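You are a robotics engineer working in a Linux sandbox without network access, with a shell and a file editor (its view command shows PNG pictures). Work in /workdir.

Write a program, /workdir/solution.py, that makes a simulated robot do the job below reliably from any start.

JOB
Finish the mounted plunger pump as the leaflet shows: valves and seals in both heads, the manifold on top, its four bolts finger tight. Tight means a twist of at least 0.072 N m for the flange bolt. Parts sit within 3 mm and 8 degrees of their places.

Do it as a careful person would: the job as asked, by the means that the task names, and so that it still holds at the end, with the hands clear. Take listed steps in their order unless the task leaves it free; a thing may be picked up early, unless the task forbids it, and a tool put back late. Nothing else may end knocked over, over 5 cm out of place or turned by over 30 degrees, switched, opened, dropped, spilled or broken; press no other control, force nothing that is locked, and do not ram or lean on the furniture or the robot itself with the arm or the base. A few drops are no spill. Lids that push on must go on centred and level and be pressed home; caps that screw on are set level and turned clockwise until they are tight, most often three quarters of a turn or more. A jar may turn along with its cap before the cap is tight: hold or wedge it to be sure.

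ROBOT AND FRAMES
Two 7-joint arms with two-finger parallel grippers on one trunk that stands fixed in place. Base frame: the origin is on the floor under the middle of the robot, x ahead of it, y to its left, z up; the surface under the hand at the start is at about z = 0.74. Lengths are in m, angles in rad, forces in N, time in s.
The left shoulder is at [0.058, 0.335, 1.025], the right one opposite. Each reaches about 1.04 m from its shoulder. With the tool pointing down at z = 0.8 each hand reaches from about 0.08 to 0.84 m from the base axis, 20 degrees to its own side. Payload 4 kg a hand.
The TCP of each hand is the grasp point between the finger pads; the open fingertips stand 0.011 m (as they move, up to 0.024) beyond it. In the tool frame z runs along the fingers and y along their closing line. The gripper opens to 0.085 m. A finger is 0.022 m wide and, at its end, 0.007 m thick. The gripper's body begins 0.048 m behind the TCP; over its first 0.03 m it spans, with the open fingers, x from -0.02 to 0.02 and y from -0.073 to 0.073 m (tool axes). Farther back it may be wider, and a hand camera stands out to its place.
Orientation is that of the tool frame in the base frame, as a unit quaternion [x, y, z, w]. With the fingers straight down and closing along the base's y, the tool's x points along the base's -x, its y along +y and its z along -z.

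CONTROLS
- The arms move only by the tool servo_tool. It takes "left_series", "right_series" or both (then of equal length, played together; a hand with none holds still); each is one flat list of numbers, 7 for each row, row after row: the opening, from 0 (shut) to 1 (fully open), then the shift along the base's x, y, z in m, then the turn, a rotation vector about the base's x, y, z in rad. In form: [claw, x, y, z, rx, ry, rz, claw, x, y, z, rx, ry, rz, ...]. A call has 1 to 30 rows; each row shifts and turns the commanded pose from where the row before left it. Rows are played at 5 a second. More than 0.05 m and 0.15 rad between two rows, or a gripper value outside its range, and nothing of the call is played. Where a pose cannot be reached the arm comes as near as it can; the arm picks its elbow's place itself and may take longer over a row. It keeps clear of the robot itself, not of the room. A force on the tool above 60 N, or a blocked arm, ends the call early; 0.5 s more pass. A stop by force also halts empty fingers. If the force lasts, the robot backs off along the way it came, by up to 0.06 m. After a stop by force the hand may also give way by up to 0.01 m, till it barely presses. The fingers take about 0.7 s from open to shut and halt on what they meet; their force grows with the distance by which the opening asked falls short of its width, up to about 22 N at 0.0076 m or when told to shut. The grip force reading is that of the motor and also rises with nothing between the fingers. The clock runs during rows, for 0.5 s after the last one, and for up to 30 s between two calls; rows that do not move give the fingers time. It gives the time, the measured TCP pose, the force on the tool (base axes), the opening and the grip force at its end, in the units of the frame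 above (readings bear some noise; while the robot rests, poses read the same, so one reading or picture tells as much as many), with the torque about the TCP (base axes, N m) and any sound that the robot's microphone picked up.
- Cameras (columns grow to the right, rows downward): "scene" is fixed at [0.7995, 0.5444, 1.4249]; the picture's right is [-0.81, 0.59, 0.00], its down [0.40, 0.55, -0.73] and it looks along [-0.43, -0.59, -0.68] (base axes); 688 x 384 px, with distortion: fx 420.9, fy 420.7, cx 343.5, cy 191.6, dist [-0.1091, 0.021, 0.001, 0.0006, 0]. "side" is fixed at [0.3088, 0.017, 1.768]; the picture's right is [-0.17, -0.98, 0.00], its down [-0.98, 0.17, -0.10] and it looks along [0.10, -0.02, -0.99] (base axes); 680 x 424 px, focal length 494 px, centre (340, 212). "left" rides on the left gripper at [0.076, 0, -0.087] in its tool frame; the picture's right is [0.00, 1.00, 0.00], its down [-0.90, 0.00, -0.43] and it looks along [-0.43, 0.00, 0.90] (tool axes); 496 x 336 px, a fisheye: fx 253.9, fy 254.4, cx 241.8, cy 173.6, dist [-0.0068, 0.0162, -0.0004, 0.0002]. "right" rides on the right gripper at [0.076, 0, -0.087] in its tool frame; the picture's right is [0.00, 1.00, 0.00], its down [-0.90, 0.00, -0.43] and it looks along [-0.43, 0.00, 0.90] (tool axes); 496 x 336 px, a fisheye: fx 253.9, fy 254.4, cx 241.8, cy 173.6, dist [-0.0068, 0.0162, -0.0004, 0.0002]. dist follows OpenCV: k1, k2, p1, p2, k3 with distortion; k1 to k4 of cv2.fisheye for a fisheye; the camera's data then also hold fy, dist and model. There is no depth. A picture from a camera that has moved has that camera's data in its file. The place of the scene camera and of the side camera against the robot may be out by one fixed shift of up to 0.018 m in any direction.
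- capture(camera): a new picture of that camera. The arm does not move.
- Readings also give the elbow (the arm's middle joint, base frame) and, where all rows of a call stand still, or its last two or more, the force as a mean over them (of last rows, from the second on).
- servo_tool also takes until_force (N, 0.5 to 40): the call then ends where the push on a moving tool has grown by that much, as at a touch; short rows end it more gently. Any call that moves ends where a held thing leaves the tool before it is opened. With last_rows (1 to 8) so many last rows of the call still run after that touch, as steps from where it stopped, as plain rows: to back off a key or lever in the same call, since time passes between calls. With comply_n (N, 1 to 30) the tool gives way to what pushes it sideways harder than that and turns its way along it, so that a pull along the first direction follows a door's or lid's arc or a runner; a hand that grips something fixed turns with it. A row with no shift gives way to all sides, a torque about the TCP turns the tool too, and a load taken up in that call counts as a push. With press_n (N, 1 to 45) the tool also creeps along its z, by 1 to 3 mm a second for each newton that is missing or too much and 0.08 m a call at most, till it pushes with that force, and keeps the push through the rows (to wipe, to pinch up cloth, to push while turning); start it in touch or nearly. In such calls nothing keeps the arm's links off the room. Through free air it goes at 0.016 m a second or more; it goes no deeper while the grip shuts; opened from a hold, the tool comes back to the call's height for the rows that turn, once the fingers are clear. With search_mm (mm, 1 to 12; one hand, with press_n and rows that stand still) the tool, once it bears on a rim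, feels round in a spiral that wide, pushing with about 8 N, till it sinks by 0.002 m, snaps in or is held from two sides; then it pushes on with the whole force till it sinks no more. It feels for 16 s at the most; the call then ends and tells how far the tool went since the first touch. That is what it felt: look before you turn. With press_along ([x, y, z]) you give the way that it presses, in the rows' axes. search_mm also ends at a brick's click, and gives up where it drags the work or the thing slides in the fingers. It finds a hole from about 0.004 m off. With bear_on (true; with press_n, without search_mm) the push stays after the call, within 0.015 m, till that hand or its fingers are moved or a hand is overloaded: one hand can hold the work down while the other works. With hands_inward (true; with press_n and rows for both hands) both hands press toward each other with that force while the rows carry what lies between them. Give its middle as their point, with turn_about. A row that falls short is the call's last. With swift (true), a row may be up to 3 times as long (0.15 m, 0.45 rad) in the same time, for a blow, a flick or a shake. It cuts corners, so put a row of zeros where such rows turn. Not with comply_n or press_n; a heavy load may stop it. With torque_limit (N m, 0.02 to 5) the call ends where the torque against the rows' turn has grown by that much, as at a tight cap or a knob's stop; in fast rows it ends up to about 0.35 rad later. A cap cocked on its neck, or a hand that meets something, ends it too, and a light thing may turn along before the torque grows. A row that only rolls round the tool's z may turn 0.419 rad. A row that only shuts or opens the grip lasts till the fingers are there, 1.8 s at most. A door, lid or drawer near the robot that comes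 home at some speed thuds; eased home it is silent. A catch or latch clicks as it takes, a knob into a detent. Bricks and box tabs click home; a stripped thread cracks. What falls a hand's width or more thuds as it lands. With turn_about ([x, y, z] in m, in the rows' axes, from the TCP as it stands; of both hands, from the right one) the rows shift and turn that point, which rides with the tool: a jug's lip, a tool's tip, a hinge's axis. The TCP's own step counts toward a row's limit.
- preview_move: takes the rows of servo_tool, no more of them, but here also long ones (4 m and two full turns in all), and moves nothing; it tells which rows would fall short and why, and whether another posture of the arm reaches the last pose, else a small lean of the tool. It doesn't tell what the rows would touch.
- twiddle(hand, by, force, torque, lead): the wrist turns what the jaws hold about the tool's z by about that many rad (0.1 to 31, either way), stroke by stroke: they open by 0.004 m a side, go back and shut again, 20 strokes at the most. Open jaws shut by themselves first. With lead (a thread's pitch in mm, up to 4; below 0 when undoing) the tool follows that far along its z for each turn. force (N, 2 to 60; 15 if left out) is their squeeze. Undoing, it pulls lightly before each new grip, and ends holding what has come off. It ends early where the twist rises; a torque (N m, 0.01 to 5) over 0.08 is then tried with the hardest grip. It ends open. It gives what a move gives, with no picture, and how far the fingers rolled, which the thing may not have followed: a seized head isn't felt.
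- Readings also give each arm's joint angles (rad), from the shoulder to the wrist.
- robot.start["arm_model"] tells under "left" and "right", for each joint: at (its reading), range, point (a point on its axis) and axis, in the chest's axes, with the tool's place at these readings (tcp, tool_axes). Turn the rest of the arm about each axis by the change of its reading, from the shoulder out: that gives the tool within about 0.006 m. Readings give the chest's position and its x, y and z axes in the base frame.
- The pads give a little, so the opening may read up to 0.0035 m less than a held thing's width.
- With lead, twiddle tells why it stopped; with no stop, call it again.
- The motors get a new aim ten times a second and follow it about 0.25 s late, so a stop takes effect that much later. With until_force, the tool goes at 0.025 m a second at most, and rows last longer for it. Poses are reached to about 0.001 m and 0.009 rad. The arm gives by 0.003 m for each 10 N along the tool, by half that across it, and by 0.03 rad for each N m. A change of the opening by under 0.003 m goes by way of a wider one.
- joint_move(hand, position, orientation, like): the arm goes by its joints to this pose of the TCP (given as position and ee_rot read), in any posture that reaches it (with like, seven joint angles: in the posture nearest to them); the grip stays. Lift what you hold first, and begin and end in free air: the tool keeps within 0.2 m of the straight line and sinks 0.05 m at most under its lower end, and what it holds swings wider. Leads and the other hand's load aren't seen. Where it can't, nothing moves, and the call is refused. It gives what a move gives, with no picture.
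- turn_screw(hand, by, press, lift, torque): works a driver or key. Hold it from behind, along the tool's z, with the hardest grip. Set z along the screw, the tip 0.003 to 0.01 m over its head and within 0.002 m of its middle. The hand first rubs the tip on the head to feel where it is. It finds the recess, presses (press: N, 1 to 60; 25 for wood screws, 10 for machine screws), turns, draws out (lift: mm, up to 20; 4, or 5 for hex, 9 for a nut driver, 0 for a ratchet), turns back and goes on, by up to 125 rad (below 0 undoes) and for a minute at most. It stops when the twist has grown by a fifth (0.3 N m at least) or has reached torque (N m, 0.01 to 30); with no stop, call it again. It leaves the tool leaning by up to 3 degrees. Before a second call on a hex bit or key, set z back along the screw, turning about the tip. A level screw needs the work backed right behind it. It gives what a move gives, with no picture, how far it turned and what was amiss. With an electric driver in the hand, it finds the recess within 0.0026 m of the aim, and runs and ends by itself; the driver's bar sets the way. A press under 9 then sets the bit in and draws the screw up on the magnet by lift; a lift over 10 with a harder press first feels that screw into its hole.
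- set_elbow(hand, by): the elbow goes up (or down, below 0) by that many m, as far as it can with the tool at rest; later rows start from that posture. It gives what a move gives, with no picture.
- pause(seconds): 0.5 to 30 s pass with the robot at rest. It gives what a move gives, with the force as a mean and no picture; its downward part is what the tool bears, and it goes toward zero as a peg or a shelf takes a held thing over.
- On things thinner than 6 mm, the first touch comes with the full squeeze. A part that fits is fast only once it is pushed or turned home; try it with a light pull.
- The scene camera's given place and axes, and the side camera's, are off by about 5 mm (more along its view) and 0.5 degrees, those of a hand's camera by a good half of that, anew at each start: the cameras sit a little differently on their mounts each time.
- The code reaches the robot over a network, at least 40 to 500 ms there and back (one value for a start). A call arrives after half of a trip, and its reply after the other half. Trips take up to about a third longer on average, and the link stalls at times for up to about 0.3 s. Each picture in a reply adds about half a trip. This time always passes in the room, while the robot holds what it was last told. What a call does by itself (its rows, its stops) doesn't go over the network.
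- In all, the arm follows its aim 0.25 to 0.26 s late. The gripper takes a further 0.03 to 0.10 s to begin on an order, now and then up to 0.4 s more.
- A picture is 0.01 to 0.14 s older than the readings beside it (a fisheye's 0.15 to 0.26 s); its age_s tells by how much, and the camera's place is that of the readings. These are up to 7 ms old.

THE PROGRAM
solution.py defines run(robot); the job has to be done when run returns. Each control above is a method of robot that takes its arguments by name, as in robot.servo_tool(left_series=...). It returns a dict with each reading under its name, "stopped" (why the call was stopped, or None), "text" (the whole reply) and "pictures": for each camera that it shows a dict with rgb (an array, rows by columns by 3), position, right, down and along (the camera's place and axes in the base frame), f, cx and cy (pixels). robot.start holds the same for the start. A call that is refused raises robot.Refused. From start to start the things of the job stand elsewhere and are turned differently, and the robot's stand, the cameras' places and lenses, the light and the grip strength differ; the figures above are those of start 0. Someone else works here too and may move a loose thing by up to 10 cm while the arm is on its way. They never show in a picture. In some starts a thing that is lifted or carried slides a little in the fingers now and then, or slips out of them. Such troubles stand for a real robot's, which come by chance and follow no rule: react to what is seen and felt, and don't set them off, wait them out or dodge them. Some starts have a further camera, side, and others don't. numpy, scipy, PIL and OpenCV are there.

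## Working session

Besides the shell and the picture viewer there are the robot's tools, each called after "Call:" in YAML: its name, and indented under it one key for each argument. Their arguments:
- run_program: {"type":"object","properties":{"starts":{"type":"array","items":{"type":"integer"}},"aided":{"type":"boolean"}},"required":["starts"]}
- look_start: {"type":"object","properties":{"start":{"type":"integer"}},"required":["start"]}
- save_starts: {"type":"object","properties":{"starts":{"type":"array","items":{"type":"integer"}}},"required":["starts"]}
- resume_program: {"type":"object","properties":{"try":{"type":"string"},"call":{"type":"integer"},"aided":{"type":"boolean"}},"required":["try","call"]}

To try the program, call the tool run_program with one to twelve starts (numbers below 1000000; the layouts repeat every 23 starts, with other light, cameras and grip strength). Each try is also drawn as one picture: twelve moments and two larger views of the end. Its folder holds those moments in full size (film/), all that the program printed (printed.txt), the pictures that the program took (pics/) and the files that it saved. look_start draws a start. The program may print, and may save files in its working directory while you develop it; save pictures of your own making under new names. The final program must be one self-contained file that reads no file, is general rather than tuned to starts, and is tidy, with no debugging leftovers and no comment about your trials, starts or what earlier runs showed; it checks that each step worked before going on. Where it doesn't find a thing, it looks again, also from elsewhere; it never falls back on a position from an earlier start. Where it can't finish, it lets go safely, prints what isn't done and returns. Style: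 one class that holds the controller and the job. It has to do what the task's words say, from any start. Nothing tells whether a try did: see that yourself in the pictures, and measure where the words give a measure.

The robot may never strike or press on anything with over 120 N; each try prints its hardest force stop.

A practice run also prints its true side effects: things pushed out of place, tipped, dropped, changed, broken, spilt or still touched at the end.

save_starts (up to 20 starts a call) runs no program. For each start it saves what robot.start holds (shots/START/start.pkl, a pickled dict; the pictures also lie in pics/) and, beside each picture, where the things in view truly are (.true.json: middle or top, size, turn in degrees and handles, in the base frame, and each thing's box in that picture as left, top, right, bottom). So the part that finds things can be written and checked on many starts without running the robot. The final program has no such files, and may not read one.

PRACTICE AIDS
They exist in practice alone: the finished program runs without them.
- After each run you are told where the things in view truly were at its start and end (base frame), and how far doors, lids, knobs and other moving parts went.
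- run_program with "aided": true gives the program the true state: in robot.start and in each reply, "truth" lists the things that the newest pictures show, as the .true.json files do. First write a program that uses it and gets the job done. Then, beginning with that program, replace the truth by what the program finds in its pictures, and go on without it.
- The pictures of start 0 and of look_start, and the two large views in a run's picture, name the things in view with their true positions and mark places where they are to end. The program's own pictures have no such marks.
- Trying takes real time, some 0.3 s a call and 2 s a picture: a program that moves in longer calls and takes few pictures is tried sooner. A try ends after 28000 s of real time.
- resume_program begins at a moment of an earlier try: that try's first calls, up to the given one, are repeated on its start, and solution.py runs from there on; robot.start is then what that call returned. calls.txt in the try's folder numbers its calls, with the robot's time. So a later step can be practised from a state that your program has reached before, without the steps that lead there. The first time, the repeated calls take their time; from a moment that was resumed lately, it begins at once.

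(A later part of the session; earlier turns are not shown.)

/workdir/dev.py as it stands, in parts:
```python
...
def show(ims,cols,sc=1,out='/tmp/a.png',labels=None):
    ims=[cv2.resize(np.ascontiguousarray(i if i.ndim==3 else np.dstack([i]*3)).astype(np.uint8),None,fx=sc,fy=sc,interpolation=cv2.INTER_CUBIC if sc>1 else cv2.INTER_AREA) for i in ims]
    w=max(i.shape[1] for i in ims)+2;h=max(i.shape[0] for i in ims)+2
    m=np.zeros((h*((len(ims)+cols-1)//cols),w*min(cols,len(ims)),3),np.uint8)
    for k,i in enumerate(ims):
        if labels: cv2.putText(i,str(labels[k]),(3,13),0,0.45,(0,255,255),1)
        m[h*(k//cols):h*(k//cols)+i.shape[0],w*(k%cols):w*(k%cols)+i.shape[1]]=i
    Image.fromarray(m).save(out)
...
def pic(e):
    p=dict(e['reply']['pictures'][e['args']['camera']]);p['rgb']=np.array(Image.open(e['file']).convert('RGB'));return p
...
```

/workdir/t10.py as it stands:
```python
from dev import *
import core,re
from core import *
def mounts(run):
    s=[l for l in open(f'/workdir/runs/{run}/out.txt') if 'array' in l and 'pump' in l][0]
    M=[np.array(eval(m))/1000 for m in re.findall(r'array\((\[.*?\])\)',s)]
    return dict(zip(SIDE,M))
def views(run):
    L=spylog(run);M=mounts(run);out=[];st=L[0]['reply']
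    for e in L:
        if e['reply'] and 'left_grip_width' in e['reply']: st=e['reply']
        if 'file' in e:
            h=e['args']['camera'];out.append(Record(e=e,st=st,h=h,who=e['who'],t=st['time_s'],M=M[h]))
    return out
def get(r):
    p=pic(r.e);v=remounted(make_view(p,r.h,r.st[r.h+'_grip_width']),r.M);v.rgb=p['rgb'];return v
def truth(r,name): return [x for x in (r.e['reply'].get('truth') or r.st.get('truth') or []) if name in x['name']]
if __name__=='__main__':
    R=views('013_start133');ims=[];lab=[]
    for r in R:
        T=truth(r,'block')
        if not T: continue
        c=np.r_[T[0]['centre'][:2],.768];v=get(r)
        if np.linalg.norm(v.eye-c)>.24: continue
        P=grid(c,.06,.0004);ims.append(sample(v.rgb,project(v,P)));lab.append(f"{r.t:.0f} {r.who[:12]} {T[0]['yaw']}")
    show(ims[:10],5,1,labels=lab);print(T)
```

```bash
cd /workdir; cat f0.txt f1.txt | cut -c1-220; cat > ov.sh <<'EOF'
# short overview of a run
grep -vE "#stroke |# block|# dish|#manifold|#pump|#leaflet|#touch|#blue|#insert|#at pick" runs/$1/out.txt | sed -e 's/array//g' -e 's/  */ /g' | cut -c1-${2:-170}
EOF
for r in 300 299 304 306 308 312 319; do echo == $r; sh ov.sh 018_start$r | grep -v "#parts" | head -${N:-16} | tail -12; done
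```

```text
4 494 61 57 [] bo4.17 ['3.14', '3.14', '3.14', '3.14']
5 520 61 39 []  ['3.14', '3.14', '3.14', '3.14']
6 532 61 224 [] bo2.97 bo4.14 ['3.14', '3.14', '3.14', '3.14']
7 554 61 250 []  ['2.09', '3.14', '2.09', '3.14']
8 565 66 380 [] #away:bolt bo4.51 bo3.34 ['3.14', '3.14', '3.14', '3.14']
9 508 61 249 []  ['3.14', '3.14', '3.14', '3.14']
10 511 61 222 []  ['3.14', '3.14', '3.14', '3.14']
11 526 66 589 [] #room inf 1.9 [] True #slid ['3.14', '3.14', '3.14', '3.14']
12 571 66 232 [] #away:bolt ['3.14', '3.14', '3.14', '3.14']
13 522 61 55 [] bo3.11 ['3.14', '3.14', '2.09', '3.14']
14 566 66 200 [] #room inf 2.2 [] True #slid ['3.14', '3.14', '3.14', '3.14']
15 524 61 341 [] wh2.85 bo3.79 ['3.14', '3.14', '3.14', '3.14']
16 510 61 470 [] bo3.92 ['3.14', '3.14', '3.14', '3.14']
17 549 66 462 [] #room inf 2.0 [] True #slid #room 11.1 11.1 [] False bo11.11 ['3.14', '3.14', '3.14', '3.14']
18 561 66 464 [] se2.7 #away:bolt ['3.14', '3.14', '3.14', '3.14']
19 564 66 302 [] #away:bolt bo3.03 ['3.14', '3.14', '3.14', '3.14']
20 509 61 84 []  ['3.14', '3.14', '3.14', '3.14']
21 539 66 143 [] #away:bolt bo2.57 ['3.14', '3.14', '3.14', '3.14']
22 515 61 117 [] bo3.32 ['3.14', '3.14', '3.14', '3.14']
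== 300
[ 187.7] #located white (([ 0.787 , 0.3346, 0.7592, -0. ]), ([2.4, 1.7, 0.2]), 'white')
[ 187.7] #plan white 1.5 [ 0.787 0.335 0.75 2.967 -0.262] left t-0.262 t1.571 o0.000 d0.009 o0.031 c1.309
[ 223.5] #search [-1.1 0.9 -0.8 -4.1 -4.4] 
[ 243.6] #located white (([ 0.5631, -0.0637, 0.7594, -0. ]), ([1.7, 0.6, 0.4]), 'white')
[ 243.6] #room inf 7.6 ['manifold', 'bolt'] True
[ 278.6] #located manifold (([ 0.4888, 0.0154, 0.7639, -0.0108]), ([ 1.8, 1.1, -0.1]), 'manifold')
[ 278.6] #plan manifold 5.62 [ 0.488 -0.031 0.75 -1.582 -0.384] right t-0.384 t-1.571 o0.046 d0.014 o0.029 c2.400
[ 286.3] Trouble: the manifold has been moved.
[ 344.6] #located white (([ 0.5631, -0.0631, 0.7598, -0. ]), ([1.7, 1.2, 0.8]), 'white')
[ 344.6] #room inf 7.8 ['manifold', 'bolt', 'bolt'] True
[ 381.3] #located manifold (([ 0.4891, 0.0153, 0.7639, -0.0122]), ([ 2.1, 1. , -0.1]), 'manifold')
[ 381.3] #plan manifold 5.62 [ 0.489 -0.031 0.75 -1.583 -0.384] right t-0.384 t-1.571 o0.046 d0.014 o0.029 c2.400
== 299
[ 215.9] #located blue (([ 0.5517, 0.2515, 0.7603, -0. ]), ([0.6, 0.2, 0.3]), 'blue')
[ 215.9] #plan blue 0.08 [0.552 0.252 0.75 0.873 0. ] left t0.000 t1.571 o0.000 d0.010 o0.029 c0.000
[ 249.9] #located fallen blue (([0.3497, 0.0618, 0.7548, 0.4363]), ([-1., 0., 0.]), 'fallen blue')
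[ 284.0] #located fallen blue (([0.3497, 0.0618, 0.7548, 0.4363]), ([0., 0., 0.]), 'fallen blue')
[ 284.0] Trouble: the fallen blue suction valve cannot be reached.
[ 359.8] #located fallen blue (([0.3497, 0.0618, 0.7548, 0.4363]), ([-1., 0., 0.]), 'fallen blue')
[ 391.9] #located fallen blue (([0.3497, 0.0618, 0.7548, 0.4363]), ([0., 0., 0.]), 'fallen blue')
[ 391.9] Trouble: the fallen blue suction valve cannot be reached.
[ 467.8] #located fallen blue (([0.3497, 0.0616, 0.7548, 0.4363]), ([-1., 1., 0.]), 'fallen blue')
[ 502.6] #located fallen blue (([0.3497, 0.0616, 0.7548, 0.4363]), ([0., 0., 0.]), 'fallen blue')
[ 502.6] Trouble: the fallen blue suction valve cannot be reached.
[ 579.1] #located fallen blue (([0.3497, 0.0618, 0.7548, 0.4363]), ([-1., 0., 0.]), 'fallen blue')
== 304
[ 284.2] #located blue (([ 0.4156, 0.1643, 0.7604, -0. ]), ([0.3, 0.6, 0.4]), 'blue')
[ 284.2] #plan blue 0.39 [0.416 0.164 0.75 1.134 0. ] left t0.000 t1.571 o0.000 d0.010 o0.029 c0.000
[ 313.1] #located fallen blue (([0.4057, 0.147 , 0.7548, 4.7997]), ([0., 0., 0.]), 'fallen blue')
[ 339.7] #located fallen blue (([0.4047, 0.147 , 0.7548, 4.7997]), ([-1., 0., 0.]), 'fallen blue')
[ 339.7] #plan fallen_blue 4.61 [0.405 0.142 0.751 4.8 0.663] left t0.663 t0.000 o0.005 d0.004 o0.029 c4.366
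[ 347.7] Trouble: the fallen blue suction valve has been moved.
[ 416.4] #located fallen blue (([0.4057, 0.1468, 0.7548, 4.7997]), ([0., 1., 0.]), 'fallen blue')
[ 445.3] #located fallen blue (([0.4057, 0.1478, 0.7548, 4.7997]), ([0., 1., 0.]), 'fallen blue')
[ 445.3] #plan fallen_blue 4.61 [0.406 0.143 0.751 4.8 0.663] left t0.663 t0.000 o0.005 d0.004 o0.029 c4.366
[ 452.7] Trouble: the fallen blue suction valve has been moved.
[ 518.0] #located fallen blue (([0.4057, 0.147 , 0.7548, 4.7997]), ([0., 0., 0.]), 'fallen blue')
[ 544.6] #located fallen blue (([0.4047, 0.147 , 0.7548, 4.7997]), ([-1., 0., 0.]), 'fallen blue')
== 306
[ 128.9] #plan blue 0.91 [ 0.545 0.404 0.75 1.745 -0.14 ] left t-0.140 t1.571 o0.000 d0.010 o0.029 c0.698
[ 143.9] #drop blue 4 [ 0.545 0.404 0.841 1.741 -0.142]
[ 148.2] Trouble: the blue suction valve slipped out of the fingers.
[ 351.1] #located blue (([ 0.5843, 0.1522, 0.7597, -0. ]), ([ 0.2, -0.2, -0.3]), 'blue')
[ 351.1] #plan blue 2.46 [ 0.584 0.152 0.75 2.705 -0.262] left t-0.262 t1.571 o0.000 d0.010 o0.029 c1.309
[ 401.1] Trouble: no blue suction valve is to be seen.
[ 584.3] Trouble: no blue suction valve is to be seen.
[ 769.2] Trouble: no blue suction valve is to be seen.
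[ 952.6] Trouble: no blue suction valve is to be seen.
[ 1136.4] Trouble: no blue suction valve is to be seen.
[ 1320.4] Trouble: no blue suction valve is to be seen.
[ 1320.4] Not finished (too many attempts at one step). Still to fit: blue suction valve, white delivery valve, white delivery valve, port seal, port seal, manifold, flan
== 308
[ 198.2] #located blue (([ 0.3695, 0.0856, 0.7602, -0. ]), ([-0.4, 0.4, 0.2]), 'blue')
[ 198.2] #plan blue 0.42 [ 0.369 0.086 0.75 -0. 0. ] left t0.000 t1.571 o0.000 d0.010 o0.029 c0.000
[ 208.6] Trouble: the blue suction valve is not between the fingers.
[ 275.3] #located blue (([ 0.3694, 0.0858, 0.7601, -0. ]), ([-0.5, 0.6, 0.1]), 'blue')
[ 275.3] #plan blue 0.45 [ 0.369 0.086 0.75 -0.087 0. ] left t0.000 t1.571 o0.000 d0.010 o0.029 c0.000
[ 306.1] #located fallen blue (([0.5415, 0.3194, 0.7548, 0.5236]), ([ 0., -1., 0.]), 'fallen blue')
[ 334.6] #located fallen blue (([0.5415, 0.3204, 0.7548, 0.5236]), ([0., 1., 0.]), 'fallen blue')
[ 334.6] #plan fallen_blue 7.05 [ 0.546 0.323 0.749 0.524 -0.524] left t-0.524 t0.000 o0.005 d0.006 o0.023 c3.918
[ 368.8] #located fallen blue (([0.6015, 0.4104, 0.7548, 1.0472]), ([0., 1., 0.]), 'fallen blue')
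[ 368.8] #plan fallen_blue 4.48 [0.604 0.415 0.751 1.047 0.663] left t0.663 t0.000 o0.005 d0.004 o0.029 c4.366
[ 374.5] Trouble: the fallen blue suction valve has been moved.
[ 426.1] #located blue (([0.6019, 0.41 , 0.7548, 1.0472]), ([ 4. , 2. , -5.2]), 'fallen blue')
== 312
[ 190.4] #located blue (([ 0.4597, 0.1196, 0.7595, -0. ]), ([-0.1, 0.5, -0.5]), 'blue')
[ 190.4] #plan blue 0.08 [ 0.46 0.12 0.75 -0.873 0. ] right t0.000 t1.571 o0.000 d0.010 o0.029 c0.000
[ 201.7] Trouble: the blue suction valve is not between the fingers.
[ 270.0] #located blue (([0.3716, 0.1505, 0.7596, 0. ]), ([ 0.6, 0.3, -0.4]), 'blue')
[ 270.0] #plan blue 0.08 [ 0.372 0.151 0.75 -1.92 0. ] right t0.000 t1.571 o0.000 d0.010 o0.029 c0.000
[ 301.8] #located fallen blue (([0.3686, 0.1967, 0.7548, 5.5851]), ([0., 2., 0.]), 'fallen blue')
[ 334.1] #located fallen blue (([0.3696, 0.1957, 0.7548, 5.5851]), ([ 1., -1., 0.]), 'fallen blue')
[ 334.1] Trouble: the fallen blue suction valve cannot be reached.
[ 398.1] #located fallen blue (([0.3696, 0.1957, 0.7548, 5.5851]), ([1., 1., 0.]), 'fallen blue')
[ 429.0] #located fallen blue (([0.3686, 0.1967, 0.7548, 5.5851]), ([-1., 1., 0.]), 'fallen blue')
[ 429.0] Trouble: the fallen blue suction valve cannot be reached.
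[ 497.1] #located fallen blue (([0.3696, 0.1967, 0.7548, 5.5851]), ([1., 2., 0.]), 'fallen blue')
== 319
[ 304.0] #located blue (([ 0.4873, 0.2434, 0.7605, -0. ]), ([0.3, 0.7, 0.5]), 'blue')
[ 304.0] #plan blue 0.09 [0.487 0.243 0.75 0.262 0. ] left t0.000 t1.571 o0.000 d0.010 o0.029 c0.000
[ 333.1] #located fallen blue (([0.416 , 0.3687, 0.7548, 3.7525]), ([1., 0., 0.]), 'fallen blue')
[ 363.2] #located fallen blue (([0.415 , 0.3687, 0.7548, 3.7525]), ([-1., 0., 0.]), 'fallen blue')
[ 363.2] #plan fallen_blue 4.19 [0.411 0.366 0.743 0.611 0. ] left t0.000 t3.142 o-0.005 d0.012 o0.023 c0.750
[ 406.6] #located fallen blue (([0.387 , 0.4897, 0.7548, 1.0472]), ([1., 1., 0.]), 'fallen blue')
[ 406.6] #plan fallen_blue 4.55 [0.389 0.494 0.749 1.047 0.663] left t0.663 t0.000 o0.005 d0.006 o0.029 c4.166
[ 417.7] Trouble: the fallen blue suction valve has been moved.
[ 466.3] #located blue (([0.387 , 0.4901, 0.7548, 1.0472]), ([ 2. , 5. , -5.2]), 'fallen blue')
[ 485.9] #located fallen blue (([0.387 , 0.4901, 0.7548, 1.0472]), ([0., 0., 0.]), 'fallen blue')
[ 485.9] #plan fallen_blue 4.54 [0.389 0.494 0.749 1.047 0.663] left t0.663 t0.000 o0.005 d0.006 o0.029 c4.166
[ 493.8] Trouble: the fallen blue suction valve has been moved.
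```

```bash
cd /workdir && python3 lv.py 018_start308 198 209 blue | cut -c1-260; python3 lv.py 018_start312 190 202 blue| cut -c1-260; cat > t26.py <<'EOF'
from t10 import *
ims=[];lab=[]
for run,t in (('018_start300',286.3),('018_start304',347.7),('018_start308',374.5),('018_start319',417.7),('018_start299',249.9),('018_start312',301.8)):
    r=[r for r in views(run) if r.t<=t+.06 and ('pick' in r.who or t in(249.9,301.8))][-1];ims.append(pic(r.e)['rgb']);lab.append(f'{run} {r.t}')
show(ims,3,.85,labels=lab)
EOF
python3 t26.py
```

```text
93 198.2 move<glide<travel<look<loc l n5 [368.8 139.7 811.1] [19.9 -0.4] w33.8 g0 F[-0.7  0.1  0.2] T[ 0. -4. -5.]  || blue  [371  85 750] y-31 t0
94 198.2 capture<look<locate<prepar l || blue  [371  85 750] y-31 t0
95 201.4 move<glide<hover<pick<carr l n3 [369.  139.5 811.1] [19.9 -0.4] w33.8 g0 F[ 1.3  0.3 -0.6] T[ 2.  0. -1.]  || blue  [371  85 750] y-31 t0
96 203.0 move<glide<travel<hover<pi l n5 [367.6  85.  813.3] [-0.1 -0. ] w28.7 g0 F[0.7 0.  0. ] T[-2.  1. -1.]  || blue  [371  85 750] y-31 t0
97 203.0 capture<pick<carry<fetch<f l || blue  [371  85 750] y-31 t0
98 206.8 move<feel<<genexpr><pick<c l n14 [366.8  85.2 748.8] [-0.1 -0. ] w28.7 g0 F[ 0.1 -0.1  0.1] T[4. 0. 4.]  || blue  [371  85 750] y-31 t0
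99 207.6 still<set_opening<pick<car l n1 [367.   85.1 749.1] [-0.1 -0. ] w28.7 g0 F[-0.9 -0.6  0.1] T[ 1.  1. -1.]  || blue  [371  85 750] y-31 t0
100 208.6 move<feel<pick<carry<fetch l n2 [368.2  84.4 747. ] [-0.1 -0. ] w28.7 g0 F[-1.  -0.2  0.1] T[3. 2. 0.]  || blue  [371  85 750] y-31 t0
92 190.4 move<glide<travel<look<loc r n14 [512.4 140.1 810.2] [-50.2   0.1] w34.2 g0 F[-0.3  0.1 -0.4] T[1. 2. 1.]  || blue  [460 120 750] y-100 t0
93 190.4 capture<look<locate<prepar r || blue  [460 120 750] y-100 t0
94 193.5 move<glide<hover<pick<carr r n3 [513.  140.7 809.5] [-50.2   0.1] w34.2 g0 F[ 0.6  0.2 -0.6] T[ 2.  0. -1.]  || blue  [460 120 750] y-100 t0
95 195.0 move<glide<travel<hover<pi r n4 [459.7 118.7 801.6] [-50.2   0.2] w28.7 g0 F[ 0.6 -0.5  0.1] T[ 0. -1.  1.]  || blue  [460 120 750] y-100 t0
96 195.0 capture<pick<carry<fetch<f r || blue  [460 120 750] y-100 t0
97 198.2 move<feel<<genexpr><pick<c r n12 [459.7 119.8 748.8] [-49.7  -0.3] w28.7 g0 F[ 0.5 -0.1  0. ] T[ 2. -2. -1.]  || blue  [372 151 750] y-100 t0
98 199.4 still<set_opening<pick<car r n1 [459.7 119.7 748.9] [-49.7  -0.3] w0.0 g31 F[-0.3  0.7  0.2] T[-2. -1.  3.]  || blue  [372 151 750] y-100 t0
99 200.6 still<set_opening<pick<car r n1 [459.7 119.7 748.8] [-49.7  -0.3] w28.9 g0 F[ 0.1 -0.2  0. ] T[-2. -1. -1.]  || blue  [372 151 750] y-100 t0
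100 201.7 move<feel<pick<carry<fetch r n2 [459.9 119.8 749.1] [-49.7   0.2] w28.9 g0 F[ 0.3 -0.7  1.1] T[ 3. -6.  1.]  || blue  [372 151 750] y-100 t0
```

View /tmp/a.png

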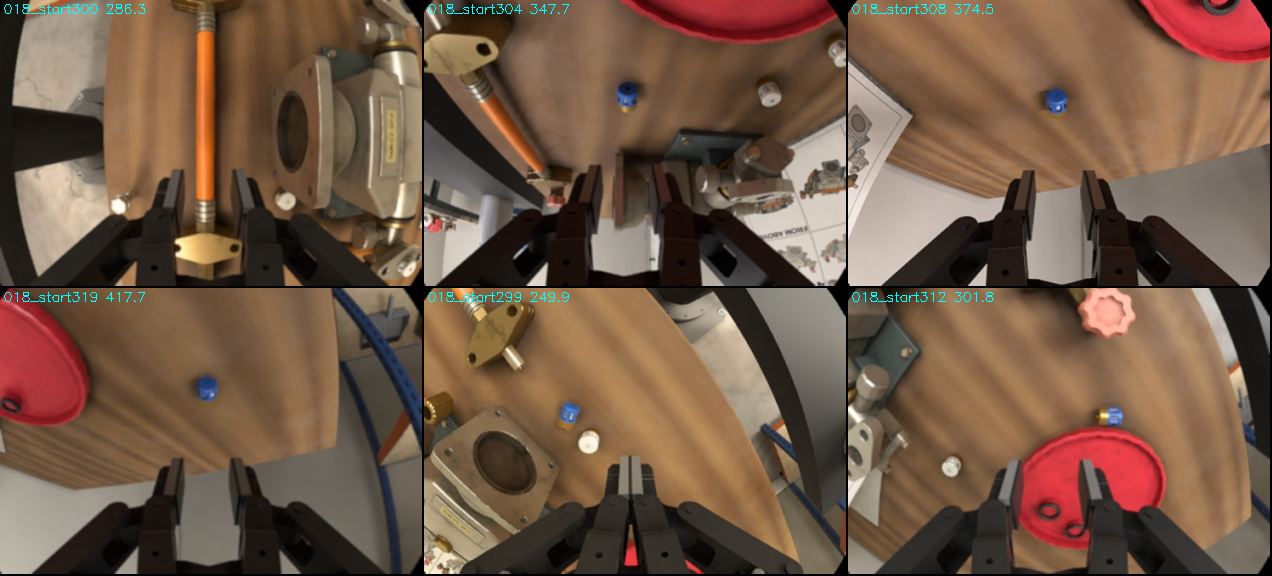

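```bash
cd /workdir && ls && sh mk.sh && wc -l vis.py parts.py geo.py job.py && cat job.py
```

```text
base.py
cal.py
cal004.pkl
cal007.pkl
core.py
dev.py
drop.py
dump.py
dump.txt
ed.py
ex1.py
ex2.py
ex3.py
ex4.py
f0.txt
f1.txt
fake.py
fit2.py
geo.py
geo_old.py
hook.py
job.py
job_old.py
lay.py
lv.py
mk.py
mk.sh
mont.py
ov.sh
parts.py
pics
pm.py
pm2.py
pm3.py
runs
shots
slips.py
solution.py
sp.py
start0
t.py
t1.py
t10.py
t11.py
t12.py
t13.py
t14.py
t15.py
t16.py
t17.py
t18.py
t19.py
t2.py
t20.py
t21.py
t22.py
t23.py
t24.py
t25.py
t26.py
t3.py
t4.py
t5.py
t6.py
t7.py
t8.py
t9.py
v1
vis.py
  347 vis.py
  202 parts.py
  500 geo.py
  658 job.py
 1707 total


# ---------------------------------------------------------------- the job

HEADS = (-HEAD_OFFSET, HEAD_OFFSET)
STEPS = [*((kind, 0, y) for kind in ("blue", "white", "seal") for y in HEADS), ("manifold", 0, 0),
         *(("bolt", x, y) for y in HEADS for x in (HOLE_OFFSET, -HOLE_OFFSET))]
NAMES = {"blue": "blue suction valve", "white": "white delivery valve", "seal": "port seal",
         "manifold": "manifold", "bolt": "flange bolt", "block": "bolt block"}
NAMES.update({kind: f"fallen {NAMES[part.upright]}" for kind, part in FALLEN.items()})
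WORK_CENTRE, WORK_HALF = (0.55, 0.0), (0.32, 0.7)
INNER_STATIONS = [(0.5, 0.33, -0.11), (0.36, 0.33, -0.11), (0.36, 0.11, -0.33),
                  (0.5, 0.11, -0.33), (0.64, 0.11, -0.33), (0.64, 0.33, -0.11)]
OUTER_STATIONS = [(0.58, 0.52, -0.52), (0.45, 0.55, -0.55), (0.32, 0.55, -0.55)]
POSTURE = [0.0, 0.25, 0.0, 1.5, 0.0, 1.4, 2.55]
ATTEMPTS = 6
# The cost of a grip above which room is made first, and the cost of moving a thing out of the way.
AWKWARD = {"manifold": 4.0, "bolt": 4.5, "blue": 8.0, "white": 8.0, "seal": 8.0}
BOTHER = {"manifold": 5.0, "bolt": 2.0, "blue": 3.0, "white": 3.0}


class PumpJob:
    """Finishes the plunger pump with the two hands and their cameras."""

    def __init__(self, robot):
        self.robot = robot
        self.state = dict(robot.start)
        self.opening = dict.fromkeys(SIDE, STROKE)
        self.lag = dict.fromkeys(SIDE, np.zeros(3))
        self.mounts = dict.fromkeys(SIDE, np.zeros(6))
        self.active = "right"
        self.held = None
        self.pump = None
        self.unsure = True
        self.measured = False
        self.fixed = [Record(kind="trunk", pose=np.array([0, 0, TABLE, 0]))]
        self.loose = []
        self.fitted = []
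        self.tight = []

    # ---- moving

    def call(self, control, **arguments):
        try:
            reply = getattr(self.robot, control)(**arguments)
        except self.robot.Refused as refusal:
            raise RuntimeError(f"{control} was refused: {refusal}") from refusal
        self.state.update(reply)
        if reply.get("stopped"):
            self.lag = dict.fromkeys(SIDE, np.zeros(3))
        return reply

    def pose(self, hand):
        axes = Rotation.from_quat(self.state[f"{hand}_ee_rot"]).as_matrix()
        pose = np.r_[self.state[f"{hand}_position"] + TIP * axes[:, 2],
                     np.arctan2(-axes[0, 1], axes[1, 1]), np.arctan2(-axes[2, 0], -axes[2, 2])]
        wrist = wrist_offset(hand, pose)
        middle = np.arctan2(wrist[1], wrist[0]) + 2.8 * SIDE[hand]
        pose[3] = middle + wrapped(pose[3] - middle)
        return pose

    def hands(self):
        return {hand: self.pose(hand) for hand in SIDE}

    def rows(self, hand, path):
        """Rows for servo_tool. They count from the last aim, which the measured pose misses by the lag."""
        axes = tool_axes(path)
        points = np.vstack([self.state[f"{hand}_position"] + self.lag[hand], path[:, :3] - TIP * axes[..., 2]])
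        turns = Rotation.concatenate([Rotation.from_quat(self.state[f"{hand}_ee_rot"]), Rotation.from_matrix(axes)])
        return np.c_[np.full(len(path), self.opening[hand] / STROKE), np.diff(points, axis=0),
                     (turns[1:] * turns[:-1].inv()).as_rotvec()]

    def move(self, stops, step=0.04, **options):
        """Take each hand along straight lines through its stops. Returns why it ended early, or None."""
        while any(len(ahead) for ahead in stops.values()):
            paths = {hand: np.vstack(between([self.pose(hand), *ahead], step, 0.135))
                     for hand, ahead in stops.items() if len(ahead)}
            count = min(max(map(len, paths.values())), 30)
            played = {hand: path[np.minimum(np.arange(count), len(path) - 1)] for hand, path in paths.items()}
            series = {f"{hand}_series": self.rows(hand, path).ravel().tolist() for hand, path in played.items()}
            stopped = self.call("servo_tool", **series, **options)["stopped"]
            if stopped:
                return stopped
            for hand, path in played.items():
                self.lag[hand] = 0.75 * np.clip((path[-1] - self.pose(hand))[:3], -0.004, 0.004)
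            stops = {hand: path[30:] for hand, path in paths.items()}
        return None

    def glide(self, stops):
        """Move through free air, coming to rest at each stop, and check that the hands arrive."""
        stopped = self.move({hand: np.repeat(ahead, 3, axis=0) for hand, ahead in stops.items()})
        for hand, ahead in stops.items():
            if stopped or np.linalg.norm((self.pose(hand) - ahead[-1])[:3]) > 0.008:
                raise RuntimeError(f"the {hand} hand did not arrive ({stopped or 'out of reach'})")

    def feel(self, goal, force):
        """Go slowly to goal or till the hand meets that force. Returns how far it ends from goal."""
        self.move({self.active: [goal, goal]}, step=0.005, until_force=force)
        return (self.pose(self.active) - goal)[:3]

    def still(self, rows, **options):
        row = [self.opening[self.active] / STROKE, 0, 0, 0, 0, 0, 0]
        return self.call("servo_tool", **{f"{self.active}_series": row * rows}, **options)

    def width(self):
        return self.state[f"{self.active}_grip_width"]

    def set_opening(self, opening):
        self.opening[self.active] = opening
        self.still(1)

    def roll(self, opening, by, **options):
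        """Set the opening, then turn the upright hand by that yaw. Returns why it ended early, or None."""
        self.opening[self.active] = opening
        count = int(abs(by) / 0.4) + 1
        rows = np.zeros((count + 1, 7))
        rows[:, 0], rows[1:, 4:] = opening / STROKE, -by / count * tool_axes(self.pose(self.active))[:, 2]
        return self.call("servo_tool", **{f"{self.active}_series": rows.ravel().tolist()}, **options)["stopped"]

    def maps(self, *left_out):
        return height_maps([thing for thing in self.fixed + self.loose + self.fitted
                            if not any(thing is other for other in left_out)])

    def body(self, hand):
        """Points on a hand and on what it holds."""
        points = gripper_points(round(max(self.opening[hand], self.state[f"{hand}_grip_width"]), 3))
        if self.held and hand == self.held.grip.hand:
            return np.vstack([points, load_points(self.held.thing.kind, self.held.grip)])
        return points

    def above(self, hand, pose, maps):
        """The lowest pose over this one from which the hand may travel."""
        return raised(pose, lift_needed(maps, pose, self.body(hand))[0])

    def route(self, hand, goal, maps):
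        here = self.pose(hand)
        start = self.above(hand, here, maps)
        stops = find_route(hand, start, goal, self.body(hand), maps)
        return stops if stops is None or start[2] == here[2] else [start, *stops]

    def take_over(self, hand):
        """Make this the working hand, with the other one out of its way."""
        if hand != self.active:
            self.park()
            self.active = hand

    def travel(self, goal, maps):
        stops = self.route(self.active, goal, maps)
        if stops is None:
            raise RuntimeError(f"the {self.active} hand finds no free way")
        self.glide({self.active: stops or [goal]})

    def hover(self, hand, opening, pose):
        """Bring the hand over a pose, at that opening."""
        self.take_over(hand)
        maps = self.maps()
        if abs(opening - self.opening[hand]) > 0.001:
            self.glide({hand: [self.above(hand, self.pose(hand), maps)]})
        self.opening[hand] = opening
        self.travel(self.above(hand, pose, maps), maps)

    def parking(self, hand):
        side = SIDE[hand]
        return np.array([0.35, 0.45 * side, 0.98, side * np.clip(side * self.pose(hand)[3], 0.9, 4), 0])

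    def park(self):
        self.travel(self.parking(self.active), self.maps())

    def unfold(self, hand):
        """Bring an arm into the posture that its reach is reckoned for."""
        axes = tool_axes(np.array([0, 0, 0, 0.6 * SIDE[hand], 0]))
        self.call("joint_move", hand=hand, position=[0.45, 0.33 * SIDE[hand], 1.08],
                  orientation=Rotation.from_matrix(axes).as_quat().tolist(), like=POSTURE)
        self.lag[hand] = np.zeros(3)

    # ---- looking

    def capture(self, hand):
        picture = self.call("capture", camera=hand)["pictures"][hand]
        return make_view(picture, hand, self.state[f"{hand}_grip_width"])

    def mounted(self, views):
        return [remounted(view, self.mounts[view.hand]) for view in views]

    def look(self, hand, point, yaw=None, earlier=(), farther=0.0, maps=None):
        """A picture of the point, taken near that yaw if possible and from elsewhere than the earlier ones."""
        self.take_over(hand)
        maps, near = maps or self.maps(), self.pose(hand)
        near[3:] = near[3] if yaw is None else yaw, 0
        poses = look_poses(hand, point[:3], maps, self.body(hand), near, [view.eye for view in earlier], farther)
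        for pose, _ in zip(poses, range(6)):
            if self.route(hand, pose, maps) is not None:
                self.travel(pose, maps)
                return self.capture(hand)
        raise RuntimeError(f"the {hand} hand finds no place to look from")

    def overview(self, stations):
        """Pictures from high above; a station gives x and the y of the left and of the right hand."""
        self.park()
        views = []
        for x, *sideways in stations:
            goals = {}
            for hand, y in zip(SIDE, sideways):
                self.opening[hand] = 0.034
                bearing = np.arctan2(y - SHOULDER[hand][1], x - SHOULDER[hand][0])
                goals[hand] = [np.array([x, y, 1.026, SIDE[hand] * max(SIDE[hand] * bearing + 0.15, 0), 0])]
            self.move(goals)
            self.move(goals)
            views += [self.capture(hand) for hand in SIDE]
        self.glide({hand: [self.parking(hand)] for hand in SIDE})
        return views

    def on_pump(self, x, y, height=0.0):
        return self.pump.pose + np.r_[turned([x, y, height], self.pump.pose[3]), 0]

    def find_pump(self, views):
        """Find the pump and the leaflet in the overview; returns whether the pump was there."""
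        pose, score = max((find_flange_pair([view for view in views if view.hand == hand], HEAD_OUTLINE,
                                            (*WORK_CENTRE, FLANGE), WORK_HALF) for hand in SIDE), key=lambda f: f[1])
        print('#pump', pose.round(4), round(score, 2))
        if score < 0.22:
            return False
        pose, self.mounts, _ = calibrate(views, pose)
        self.pump = Record(kind="pump", pose=right_way_round(self.mounted(views), pose, (*HOSE_END, -0.027), 0.0115))
        self.fixed[1:] = [self.pump, Record(kind="edges", pose=self.on_pump(0, 0, KERB - FLANGE))]
        pose, score = find_leaflet(self.mounted(views), (*WORK_CENTRE, TABLE), WORK_HALF)
        print('#leaflet', pose.round(4), round(score, 2))
        if score > 0.4:
            self.fixed.append(Record(kind="leaflet", pose=pose))
        return True

    def measure_pump(self, views):
        """Find the pump, then look at its heads from near, turning each hand, to fix its pose and the cameras'."""
        if not self.find_pump(views) and not self.find_pump(views + self.overview(OUTER_STATIONS)):
            raise RuntimeError("the pump was not found")
        close = []
        for hand, head in zip(SIDE, sorted(flange_middles(self.pump.pose), key=lambda head: -head[1])):
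            for yaw in (0.5, 1.8, 3.1, 3.1, 1.8):
                earlier = [view for view in close[-2:] if view.hand == hand]
                close.append(self.look(hand, head, SIDE[hand] * yaw, earlier))
        self.pump.pose, self.mounts, found = calibrate(views + close, self.pump.pose)
        print('#pump', self.pump.pose.round(4), [(m * 1000).round(1) for m in self.mounts.values()], (found[-10:] * 100).astype(int))
        self.measured = np.median(found[len(views):].reshape(len(SIDE), -1), axis=1).min() > 0.5
        if not self.measured:
            raise RuntimeError("the pictures of the pump do not agree")
        return close

    def spare(self, kind):
        """The loose things of a kind, upright or fallen."""
        return [thing for thing in self.loose if upright(thing.kind) == kind]

    def wanted(self, kind):
        """How many parts of a kind are still to be fitted."""
        return sum(step[0] == kind for step in STEPS[len(self.fitted):])

    def is_missing(self, kind):
        return len(self.spare(kind)) < self.wanted(kind)

    def read_table(self, views):
        """List the loose things that the views show; returns whether all that is still needed is surely among them."""
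        views, centre, half = self.mounted(views), self.on_pump(-0.02, 0)[:2], (0.29, 0.6)
        large, seen = [], []
        for kind, outline, top, yaws in (("block", BLOCK_OUTLINE, BLOCK_TOP, np.radians(np.arange(-45, 45, 3))),
                                         ("dish", arc(0.083, 120), TABLE + 0.013, [0.0])):
            pose, score = find_outline(views, outline, (*centre, top), half, yaws)
            print('#', kind, pose.round(4), round(score, 2))
            if score > 0.3:
                large.append(Record(kind=kind, pose=pose))
        if self.wanted("manifold"):
            pose, score = find_flange_pair(views, MANIFOLD_OUTLINE, (*centre, TABLE + MANIFOLD.rest), half)
            print('#manifold', pose.round(4), round(score, 2))
            if score > 0.22:
                large.append(Record(kind="manifold", pose=right_way_round(views, pose, (0, KNOB, 0.024), 0.0158)))
        maps = height_maps(self.fixed + self.fitted + large)
        for dropped in (False, True):
            seen += find_parts(views, dropped, centre, half, maps)
            parts = choose_parts(seen, {kind: self.wanted(kind) for kind in PARTS})
            print('#parts', *[f'{p.kind} {p.pose[:2].round(3)} {p.score:.2f}' for p in parts])
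            self.loose = large + parts
            if not any(map(self.is_missing, (*PARTS, "manifold"))) and all(part.score > 0.5 for part in parts):
                return True
        return False

    def survey(self):
        """Find everything on the table, looking from more places as long as something is missing."""
        views = self.overview(INNER_STATIONS)
< truncated lines 362-430 >
...l(np.r_[plan.entry[:2], self.pose(grip.hand)[2:]], 15)
            raise RuntimeError(f"the {NAMES[thing.kind]} is not between the fingers")
        pose = self.pose(grip.hand)
        grip.offset, _, height = turned(pose[:3] - thing.pose[:3], -pose[3])
        grip.depth = -height
        self.loose = [other for other in self.loose if other is not thing]
        self.held = plan

    def holds(self, kind):
        return -0.003 < self.width() - SIZES[kind].width < 0.004

    def release(self):
        self.set_opening(SIZES[self.held.thing.kind].width + 0.006)
        self.held = None

    def lower(self, seat):
        """Carry the held thing over a seat and lower it till it meets something; returns the pose aimed at."""
        grip, maps = self.held.grip, self.maps()
        poses, costs = seat_poses(seat, grip, maps)
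        costs = np.where(reach_slack(grip.hand, poses) > 0, np.minimum(costs, 20), np.inf)
        goal = poses[np.argmin(costs + effort(self.pose(grip.hand), poses))]
        self.travel(self.above(grip.hand, goal, maps), maps)
        if not self.holds(seat.kind):
            raise RuntimeError(f"the {NAMES[seat.kind]} slipped out of the fingers")
        self.feel(goal, 4)
        return goal

    def insert(self, seat):
        """Put the held thing into its seat, feeling for it where the thing comes down on the rim."""
        for search in (3, 6, 10):
            goal = self.lower(seat)
            print('#insert', ((self.pose(self.active) - goal) * 1000).round(1))
            if self.pose(self.active)[2] > goal[2] + 0.0025:
                r = self.still(3, press_n=4, search_mm=search, press_along=[0, 0, -1])
                print('#search', ((self.pose(self.active) - goal) * 1000).round(1), (r['stopped'] or '')[28:90])
            if self.pose(self.active)[2] < goal[2] + 0.004:
                if seat.kind == "bolt":
                    seat.pose[3] = goal[3] - np.pi / 2 + np.pi / 6 * (self.width() > 0.0142)
                self.release()
                return
        raise RuntimeError(f"the {NAMES[seat.kind]} does not go in")

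    def carry(self, plan):
        """Take a thing to its seat as planned; a fallen one is stood up on the way if the seat is for an upright one."""
        thing, seat = plan.thing, plan.seat
        self.pick(plan)
        if thing.kind != seat.kind:
            plan.grip = righted(thing.kind, plan.grip)
            thing.kind, thing.pose = seat.kind, seat.pose
        if seat.floor > TABLE:
            self.insert(seat)
        else:
            self.lower(seat)
            self.release()

    def put_down(self):
        """Free the hand after a mishap: what it still holds goes back where it came from."""
        if self.held and self.holds(self.held.thing.kind):
            thing = self.held.thing
            self.lower(Record(kind=thing.kind, pose=thing.pose, floor=TABLE))
            self.loose.append(thing)
        self.held = None
        if self.opening[self.active] == 0:
            self.set_opening(min(self.width() + 0.007, STROKE))

    def slide(self, thing):
        """Draw a thing out of a tight spot without lifting it."""
        plan = self.prepared(thing, lambda: plan_slide(thing, self.maps(thing), self.hands()))
        self.pick(plan)
        start = self.pose(self.active)
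        self.feel(start + (*plan.shift[:2], 0.0007, 0, 0), 15)
        thing.pose = thing.pose + (*(self.pose(self.active) - start)[:2], 0, 0)
        print('#slid', plan.shift, thing.pose)
        self.release()
        self.loose.append(thing)

    def places(self, thing, kind, avoid=()):
        """Seats at which a thing can wait as that kind: a bolt in the block's empty holes, others on bare table."""
        if kind != "bolt":
            return free_places(kind, thing.pose, self.maps(thing), avoid)
        holes = [np.r_[block.pose[:2] + turned(hole, block.pose[3]), BLOCK_TOP + 0.02, 0]
                 for block in self.spare("block") for hole in BLOCK_HOLES]
        return [Record(kind="bolt", pose=hole, floor=BLOCK_TOP) for hole in holes
                if all(np.linalg.norm((bolt.pose - hole)[:2]) > 0.01 for bolt in self.spare("bolt"))]

    def put_away(self, thing, kind, avoid=()):
        """Move a thing to where it waits as that kind, easy to take and clear of the points to avoid."""
        for block in self.spare("block") if kind == "bolt" else []:
            self.locate(nearer_hand(block.pose), block)
        places = self.places(thing, kind, avoid)
        if not places:
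            raise RuntimeError(f"there is no place to put the {NAMES[thing.kind]}")
        plan = self.prepared(thing, lambda: self.plan([thing], places))
        self.carry(plan)
        thing.pose = plan.seat.pose
        self.loose.append(thing)

    def stand_up(self, part):
        """Stand a fallen part up, after laying it out afresh if the hand cannot get at it on the slant."""
        kind = upright(part.kind)
        if all(self.plan([part], [place]).cost > 11 for place in self.places(part, kind)):
            self.put_away(part, part.kind)
        self.put_away(part, kind)

    def make_room(self, plan):
        """Ease an awkward grip by moving other things away or sliding the thing aside; returns whether it did."""
        def easiest(gone):
            maps = self.maps(thing, *gone)
            return min(plan_carry(thing, plan.seat, maps, self.hands()), plan_slide(thing, maps, self.hands()),
                       key=lambda way: way.cost)

        thing = plan.thing
        movable = [other for other in self.loose if other is not thing and other.kind in BOTHER
                   and other.pose[2] < TABLE + 0.045 and gap_between(thing, other) < 0.12]
        gone, best = movable, easiest(movable)
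        for other in sorted(movable, key=lambda other: -BOTHER[other.kind]):
            fewer = [each for each in gone if each is not other]
            trial = easiest(fewer)
            if trial.cost <= best.cost + BOTHER[other.kind]:
                gone, best = fewer, trial
        print('#room', round(plan.cost, 1), round(best.cost, 1), [other.kind for other in gone], hasattr(best, "shift"))
        if best.cost + sum(BOTHER[other.kind] for other in gone) >= plan.cost:
            return False
        for other in gone:
            self.put_away(other, other.kind, low_points(best))
        if hasattr(best, "shift"):
            self.slide(thing)
        return True

    def stow_covered_bolts(self, manifold_seat):
        """Stand those bolts in the block that the fitted manifold would hang over."""
        hole = Record(kind="bolt", pose=self.on_pump(HOLE_OFFSET, -HEAD_OFFSET, PARTS["bolt"].seat), floor=FLANGE)
        later = height_maps([*self.fixed, *self.spare("block"), manifold_seat])
        for bolt in self.spare("bolt"):
            cost = plan_carry(bolt, hole, later, self.hands()).cost
            if cost > AWKWARD["bolt"] and any(self.plan([bolt], [place]).cost < cost - 1
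                                              for place in self.places(bolt, "bolt")):
                self.put_away(bolt, "bolt")

    def fetch(self, seat):
        """Bring the part that is easiest to take to a seat on the pump."""
        def planner():
            return self.plan([thing], [seat])

        if not self.spare(seat.kind):
            raise RuntimeError(f"no {NAMES[seat.kind]} is to be seen")
        if seat.kind == "manifold":
            self.stow_covered_bolts(seat)
        thing = self.plan(self.spare(seat.kind), [seat]).thing
        plan = self.prepared(thing, planner)
        if thing.kind in FALLEN:
            self.stand_up(thing)
            plan = self.prepared(thing, planner)
        elif plan.cost > AWKWARD[seat.kind] and self.make_room(plan):
            plan = self.prepared(thing, planner)
        self.carry(plan)

    # ---- checking

    def touch(self, point, opening=0.0, force=5):
        """Press the fingertips on a point; returns how far above it they come to rest (-0.005 if on nothing)."""
        plan = plan_touch(point, opening, self.maps(), self.hands())
        if plan.cost == np.inf:
            raise RuntimeError("a seat cannot be reached")
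        self.hover(plan.hand, opening, raised(plan.pose, 0.012))
        height = self.feel(raised(plan.pose, -0.005), force)[2] - 0.005
        print('#touch', round(height * 1000, 1))
        return height

    def inspect(self, seat):
        """Press a part home and check it. Returns its pose, or None if the seat is empty."""
        self.fitted.append(seat)
        try:
            return self.inspect_manifold(seat) if seat.kind == "manifold" else self.inspect_part(seat)
        finally:
            self.fitted.pop()

    def inspect_part(self, seat):
        if seat.kind == "blue":
            high = self.touch(np.r_[seat.pose[:2], FLANGE])
            if high > 0.0015:
                return np.r_[seat.pose[:2], FLANGE + high, 0]
            view, = self.mounted([self.look(self.active, np.r_[seat.pose[:2], FLANGE])])
            print('#blue', share_like(view, "blue", seat.pose))
            return seat.pose if share_like(view, "blue", seat.pose) > 0.4 else None
        high = self.touch(seat.pose, 0.0215 if seat.kind == "seal" else 0.0)
        return seat.pose + (0, 0, high, 0) if high > -0.003 else None

    def inspect_manifold(self, seat):
        highs, views = [], []
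        for end in flange_middles(seat.pose):
            highs.append(self.touch(end + (0, 0, 0.0005), force=10))
            for _ in range(2):
                views.append(self.look(self.active, end, earlier=views[-1:]))
        found = locate_manifold(self.mounted(views), seat.pose + (0, 0, np.mean(highs), 0), 0.001)
        print('#seated', None if found is None else ((found.pose - seat.pose) * 1000).round(1))
        if found is None or min(highs) < -0.003:
            return None
        return np.r_[found.pose[:2], seat.pose[2] + max(highs), found.pose[3]]

    # ---- the steps

    def fit(self, kind, x, y):
        """Fit a part at that place of the pump, a bolt at that place of the manifold; one that sits badly is reset."""
        base = next(thing.pose for thing in self.fixed + self.fitted
                    if thing.kind == ("manifold" if kind == "bolt" else "pump"))
        pose = np.r_[base[:2] + turned([x, y], base[3]), FLANGE + SIZES[kind].seat, base[3]]
        seat = Record(kind=kind, pose=pose, floor=FLANGE)
        pose = self.inspect(seat) if self.is_missing(kind) else None
        if pose is None:
            self.fetch(seat)
            pose = self.inspect(seat)
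        for _ in range(2):
            if pose is not None and not is_seated(pose, seat):
                print(f"Trying again: the {NAMES[kind]} sits badly.")
                astray = Record(kind=kind, pose=pose)
                self.loose.append(astray)
                self.carry(self.prepared(astray, partial(self.plan, [astray], [seat])))
                pose = self.inspect(seat)
        if pose is None or not is_seated(pose, seat):
            raise RuntimeError(f"the {NAMES[kind]} is not in its seat")
        seat.pose = np.r_[pose[:2], seat.pose[2], pose[3]]
        self.fitted.append(seat)

    def screw_down(self, bolt):
        """Turn a bolt clockwise, stroke by stroke, till two grips in a row meet the twist of a tight bolt."""
        plan = plan_strokes(bolt, self.maps(bolt))
        if plan.cost == np.inf:
            raise RuntimeError("a bolt cannot be reached")
        opening, flat, last = PARTS["bolt"].width + 0.009, np.pi / 3, plan.pose[3] - plan.stroke
        print('#strokes', plan.hand, plan.pose.round(3), round(plan.stroke, 2), round(plan.cost, 2))
        self.hover(plan.hand, opening, plan.pose)
        if self.feel(plan.pose, 4)[2] > 0.003:
            raise RuntimeError("the fingers met something on the way to a bolt")
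        yaw, total, stops, top = plan.pose[3], 0.0, 0, bolt.pose[2]
        while total < 60:
            stopped = self.roll(0.0, min(last - yaw, -0.5), torque_limit=TWIST)
            by = yaw - self.pose(plan.hand)[3]
            total += by
            print('#stroke', round(by, 2), round(total, 1), self.width(), self.state[f"{plan.hand}_wrist_torque"], self.state[f"{plan.hand}_wrist_force"], ((self.pose(plan.hand) - plan.pose)[:3] * 1000).round(1), stopped and stopped[28:70])
            if not self.holds("bolt"):
                raise RuntimeError("a bolt is not between the fingers")
            stops = (stops + 1 if by < 0.6 else 1) if stopped else 0
            if stops == 2:
                break
            back = flat * np.floor((plan.pose[3] - yaw + by + 0.1) / flat)
            yaw += back - by
            self.roll(opening, back)
            sunk = min(PITCH * total / (2 * np.pi), top - FLANGE - PARTS["bolt"].seat + THREAD)
            self.move({plan.hand: [np.r_[plan.pose[:2], plan.pose[2] - sunk, yaw, 0]]})
        self.set_opening(opening)
        bolt.pose[3] = self.pose(plan.hand)[3] - np.pi / 2
        return stops == 2

    def tighten(self, bolt):
        """Screw a bolt down and feel that its head has come down on the flange."""
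        home = FLANGE + PARTS["bolt"].seat - THREAD
        for _ in range(3):
            twisted = self.screw_down(bolt)
            bolt.pose[2] = home
            bolt.pose[2] += self.touch(bolt.pose[:3])
            if twisted and abs(bolt.pose[2] - home) < 0.0015:
                self.tight.append(bolt)
                return
        raise RuntimeError("a flange bolt is not tight")

    def persist(self, step, *arguments):
        """Do a step. After a mishap, free the hand, look the table over anew and do it again."""
        for _ in range(ATTEMPTS):
            try:
                if self.unsure:
                    self.put_down()
                    self.survey()
                    self.unsure = False
                return step(*arguments)
            except RuntimeError as trouble:
                print(f"Trouble: {trouble}.")
                self.unsure = True
        raise RuntimeError("too many attempts at one step")

    def assemble(self):
        for hand in sorted(SIDE, key=lambda hand: SIDE[hand] * self.state[f"{hand}_position"][1]):
            self.unfold(hand)
        for step in STEPS:
            self.persist(self.fit, *step)
        for bolt in [seat for seat in self.fitted if seat.kind == "bolt"]:
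            self.persist(self.tighten, bolt)

    def run(self):
        try:
            self.assemble()
            print("The pump is finished.")
        except RuntimeError as trouble:
            unfitted = ", ".join(NAMES[kind] for kind, *_ in STEPS[len(self.fitted):]) or "nothing"
            print(f"Not finished ({trouble}). Still to fit: {unfitted}. Bolts not tight: {4 - len(self.tight)}.")
        try:
            self.put_down()
            self.park()
        except RuntimeError as trouble:
            print(f"The hand is not clear: {trouble}.")


def run(robot):
    PumpJob(robot).run()
```

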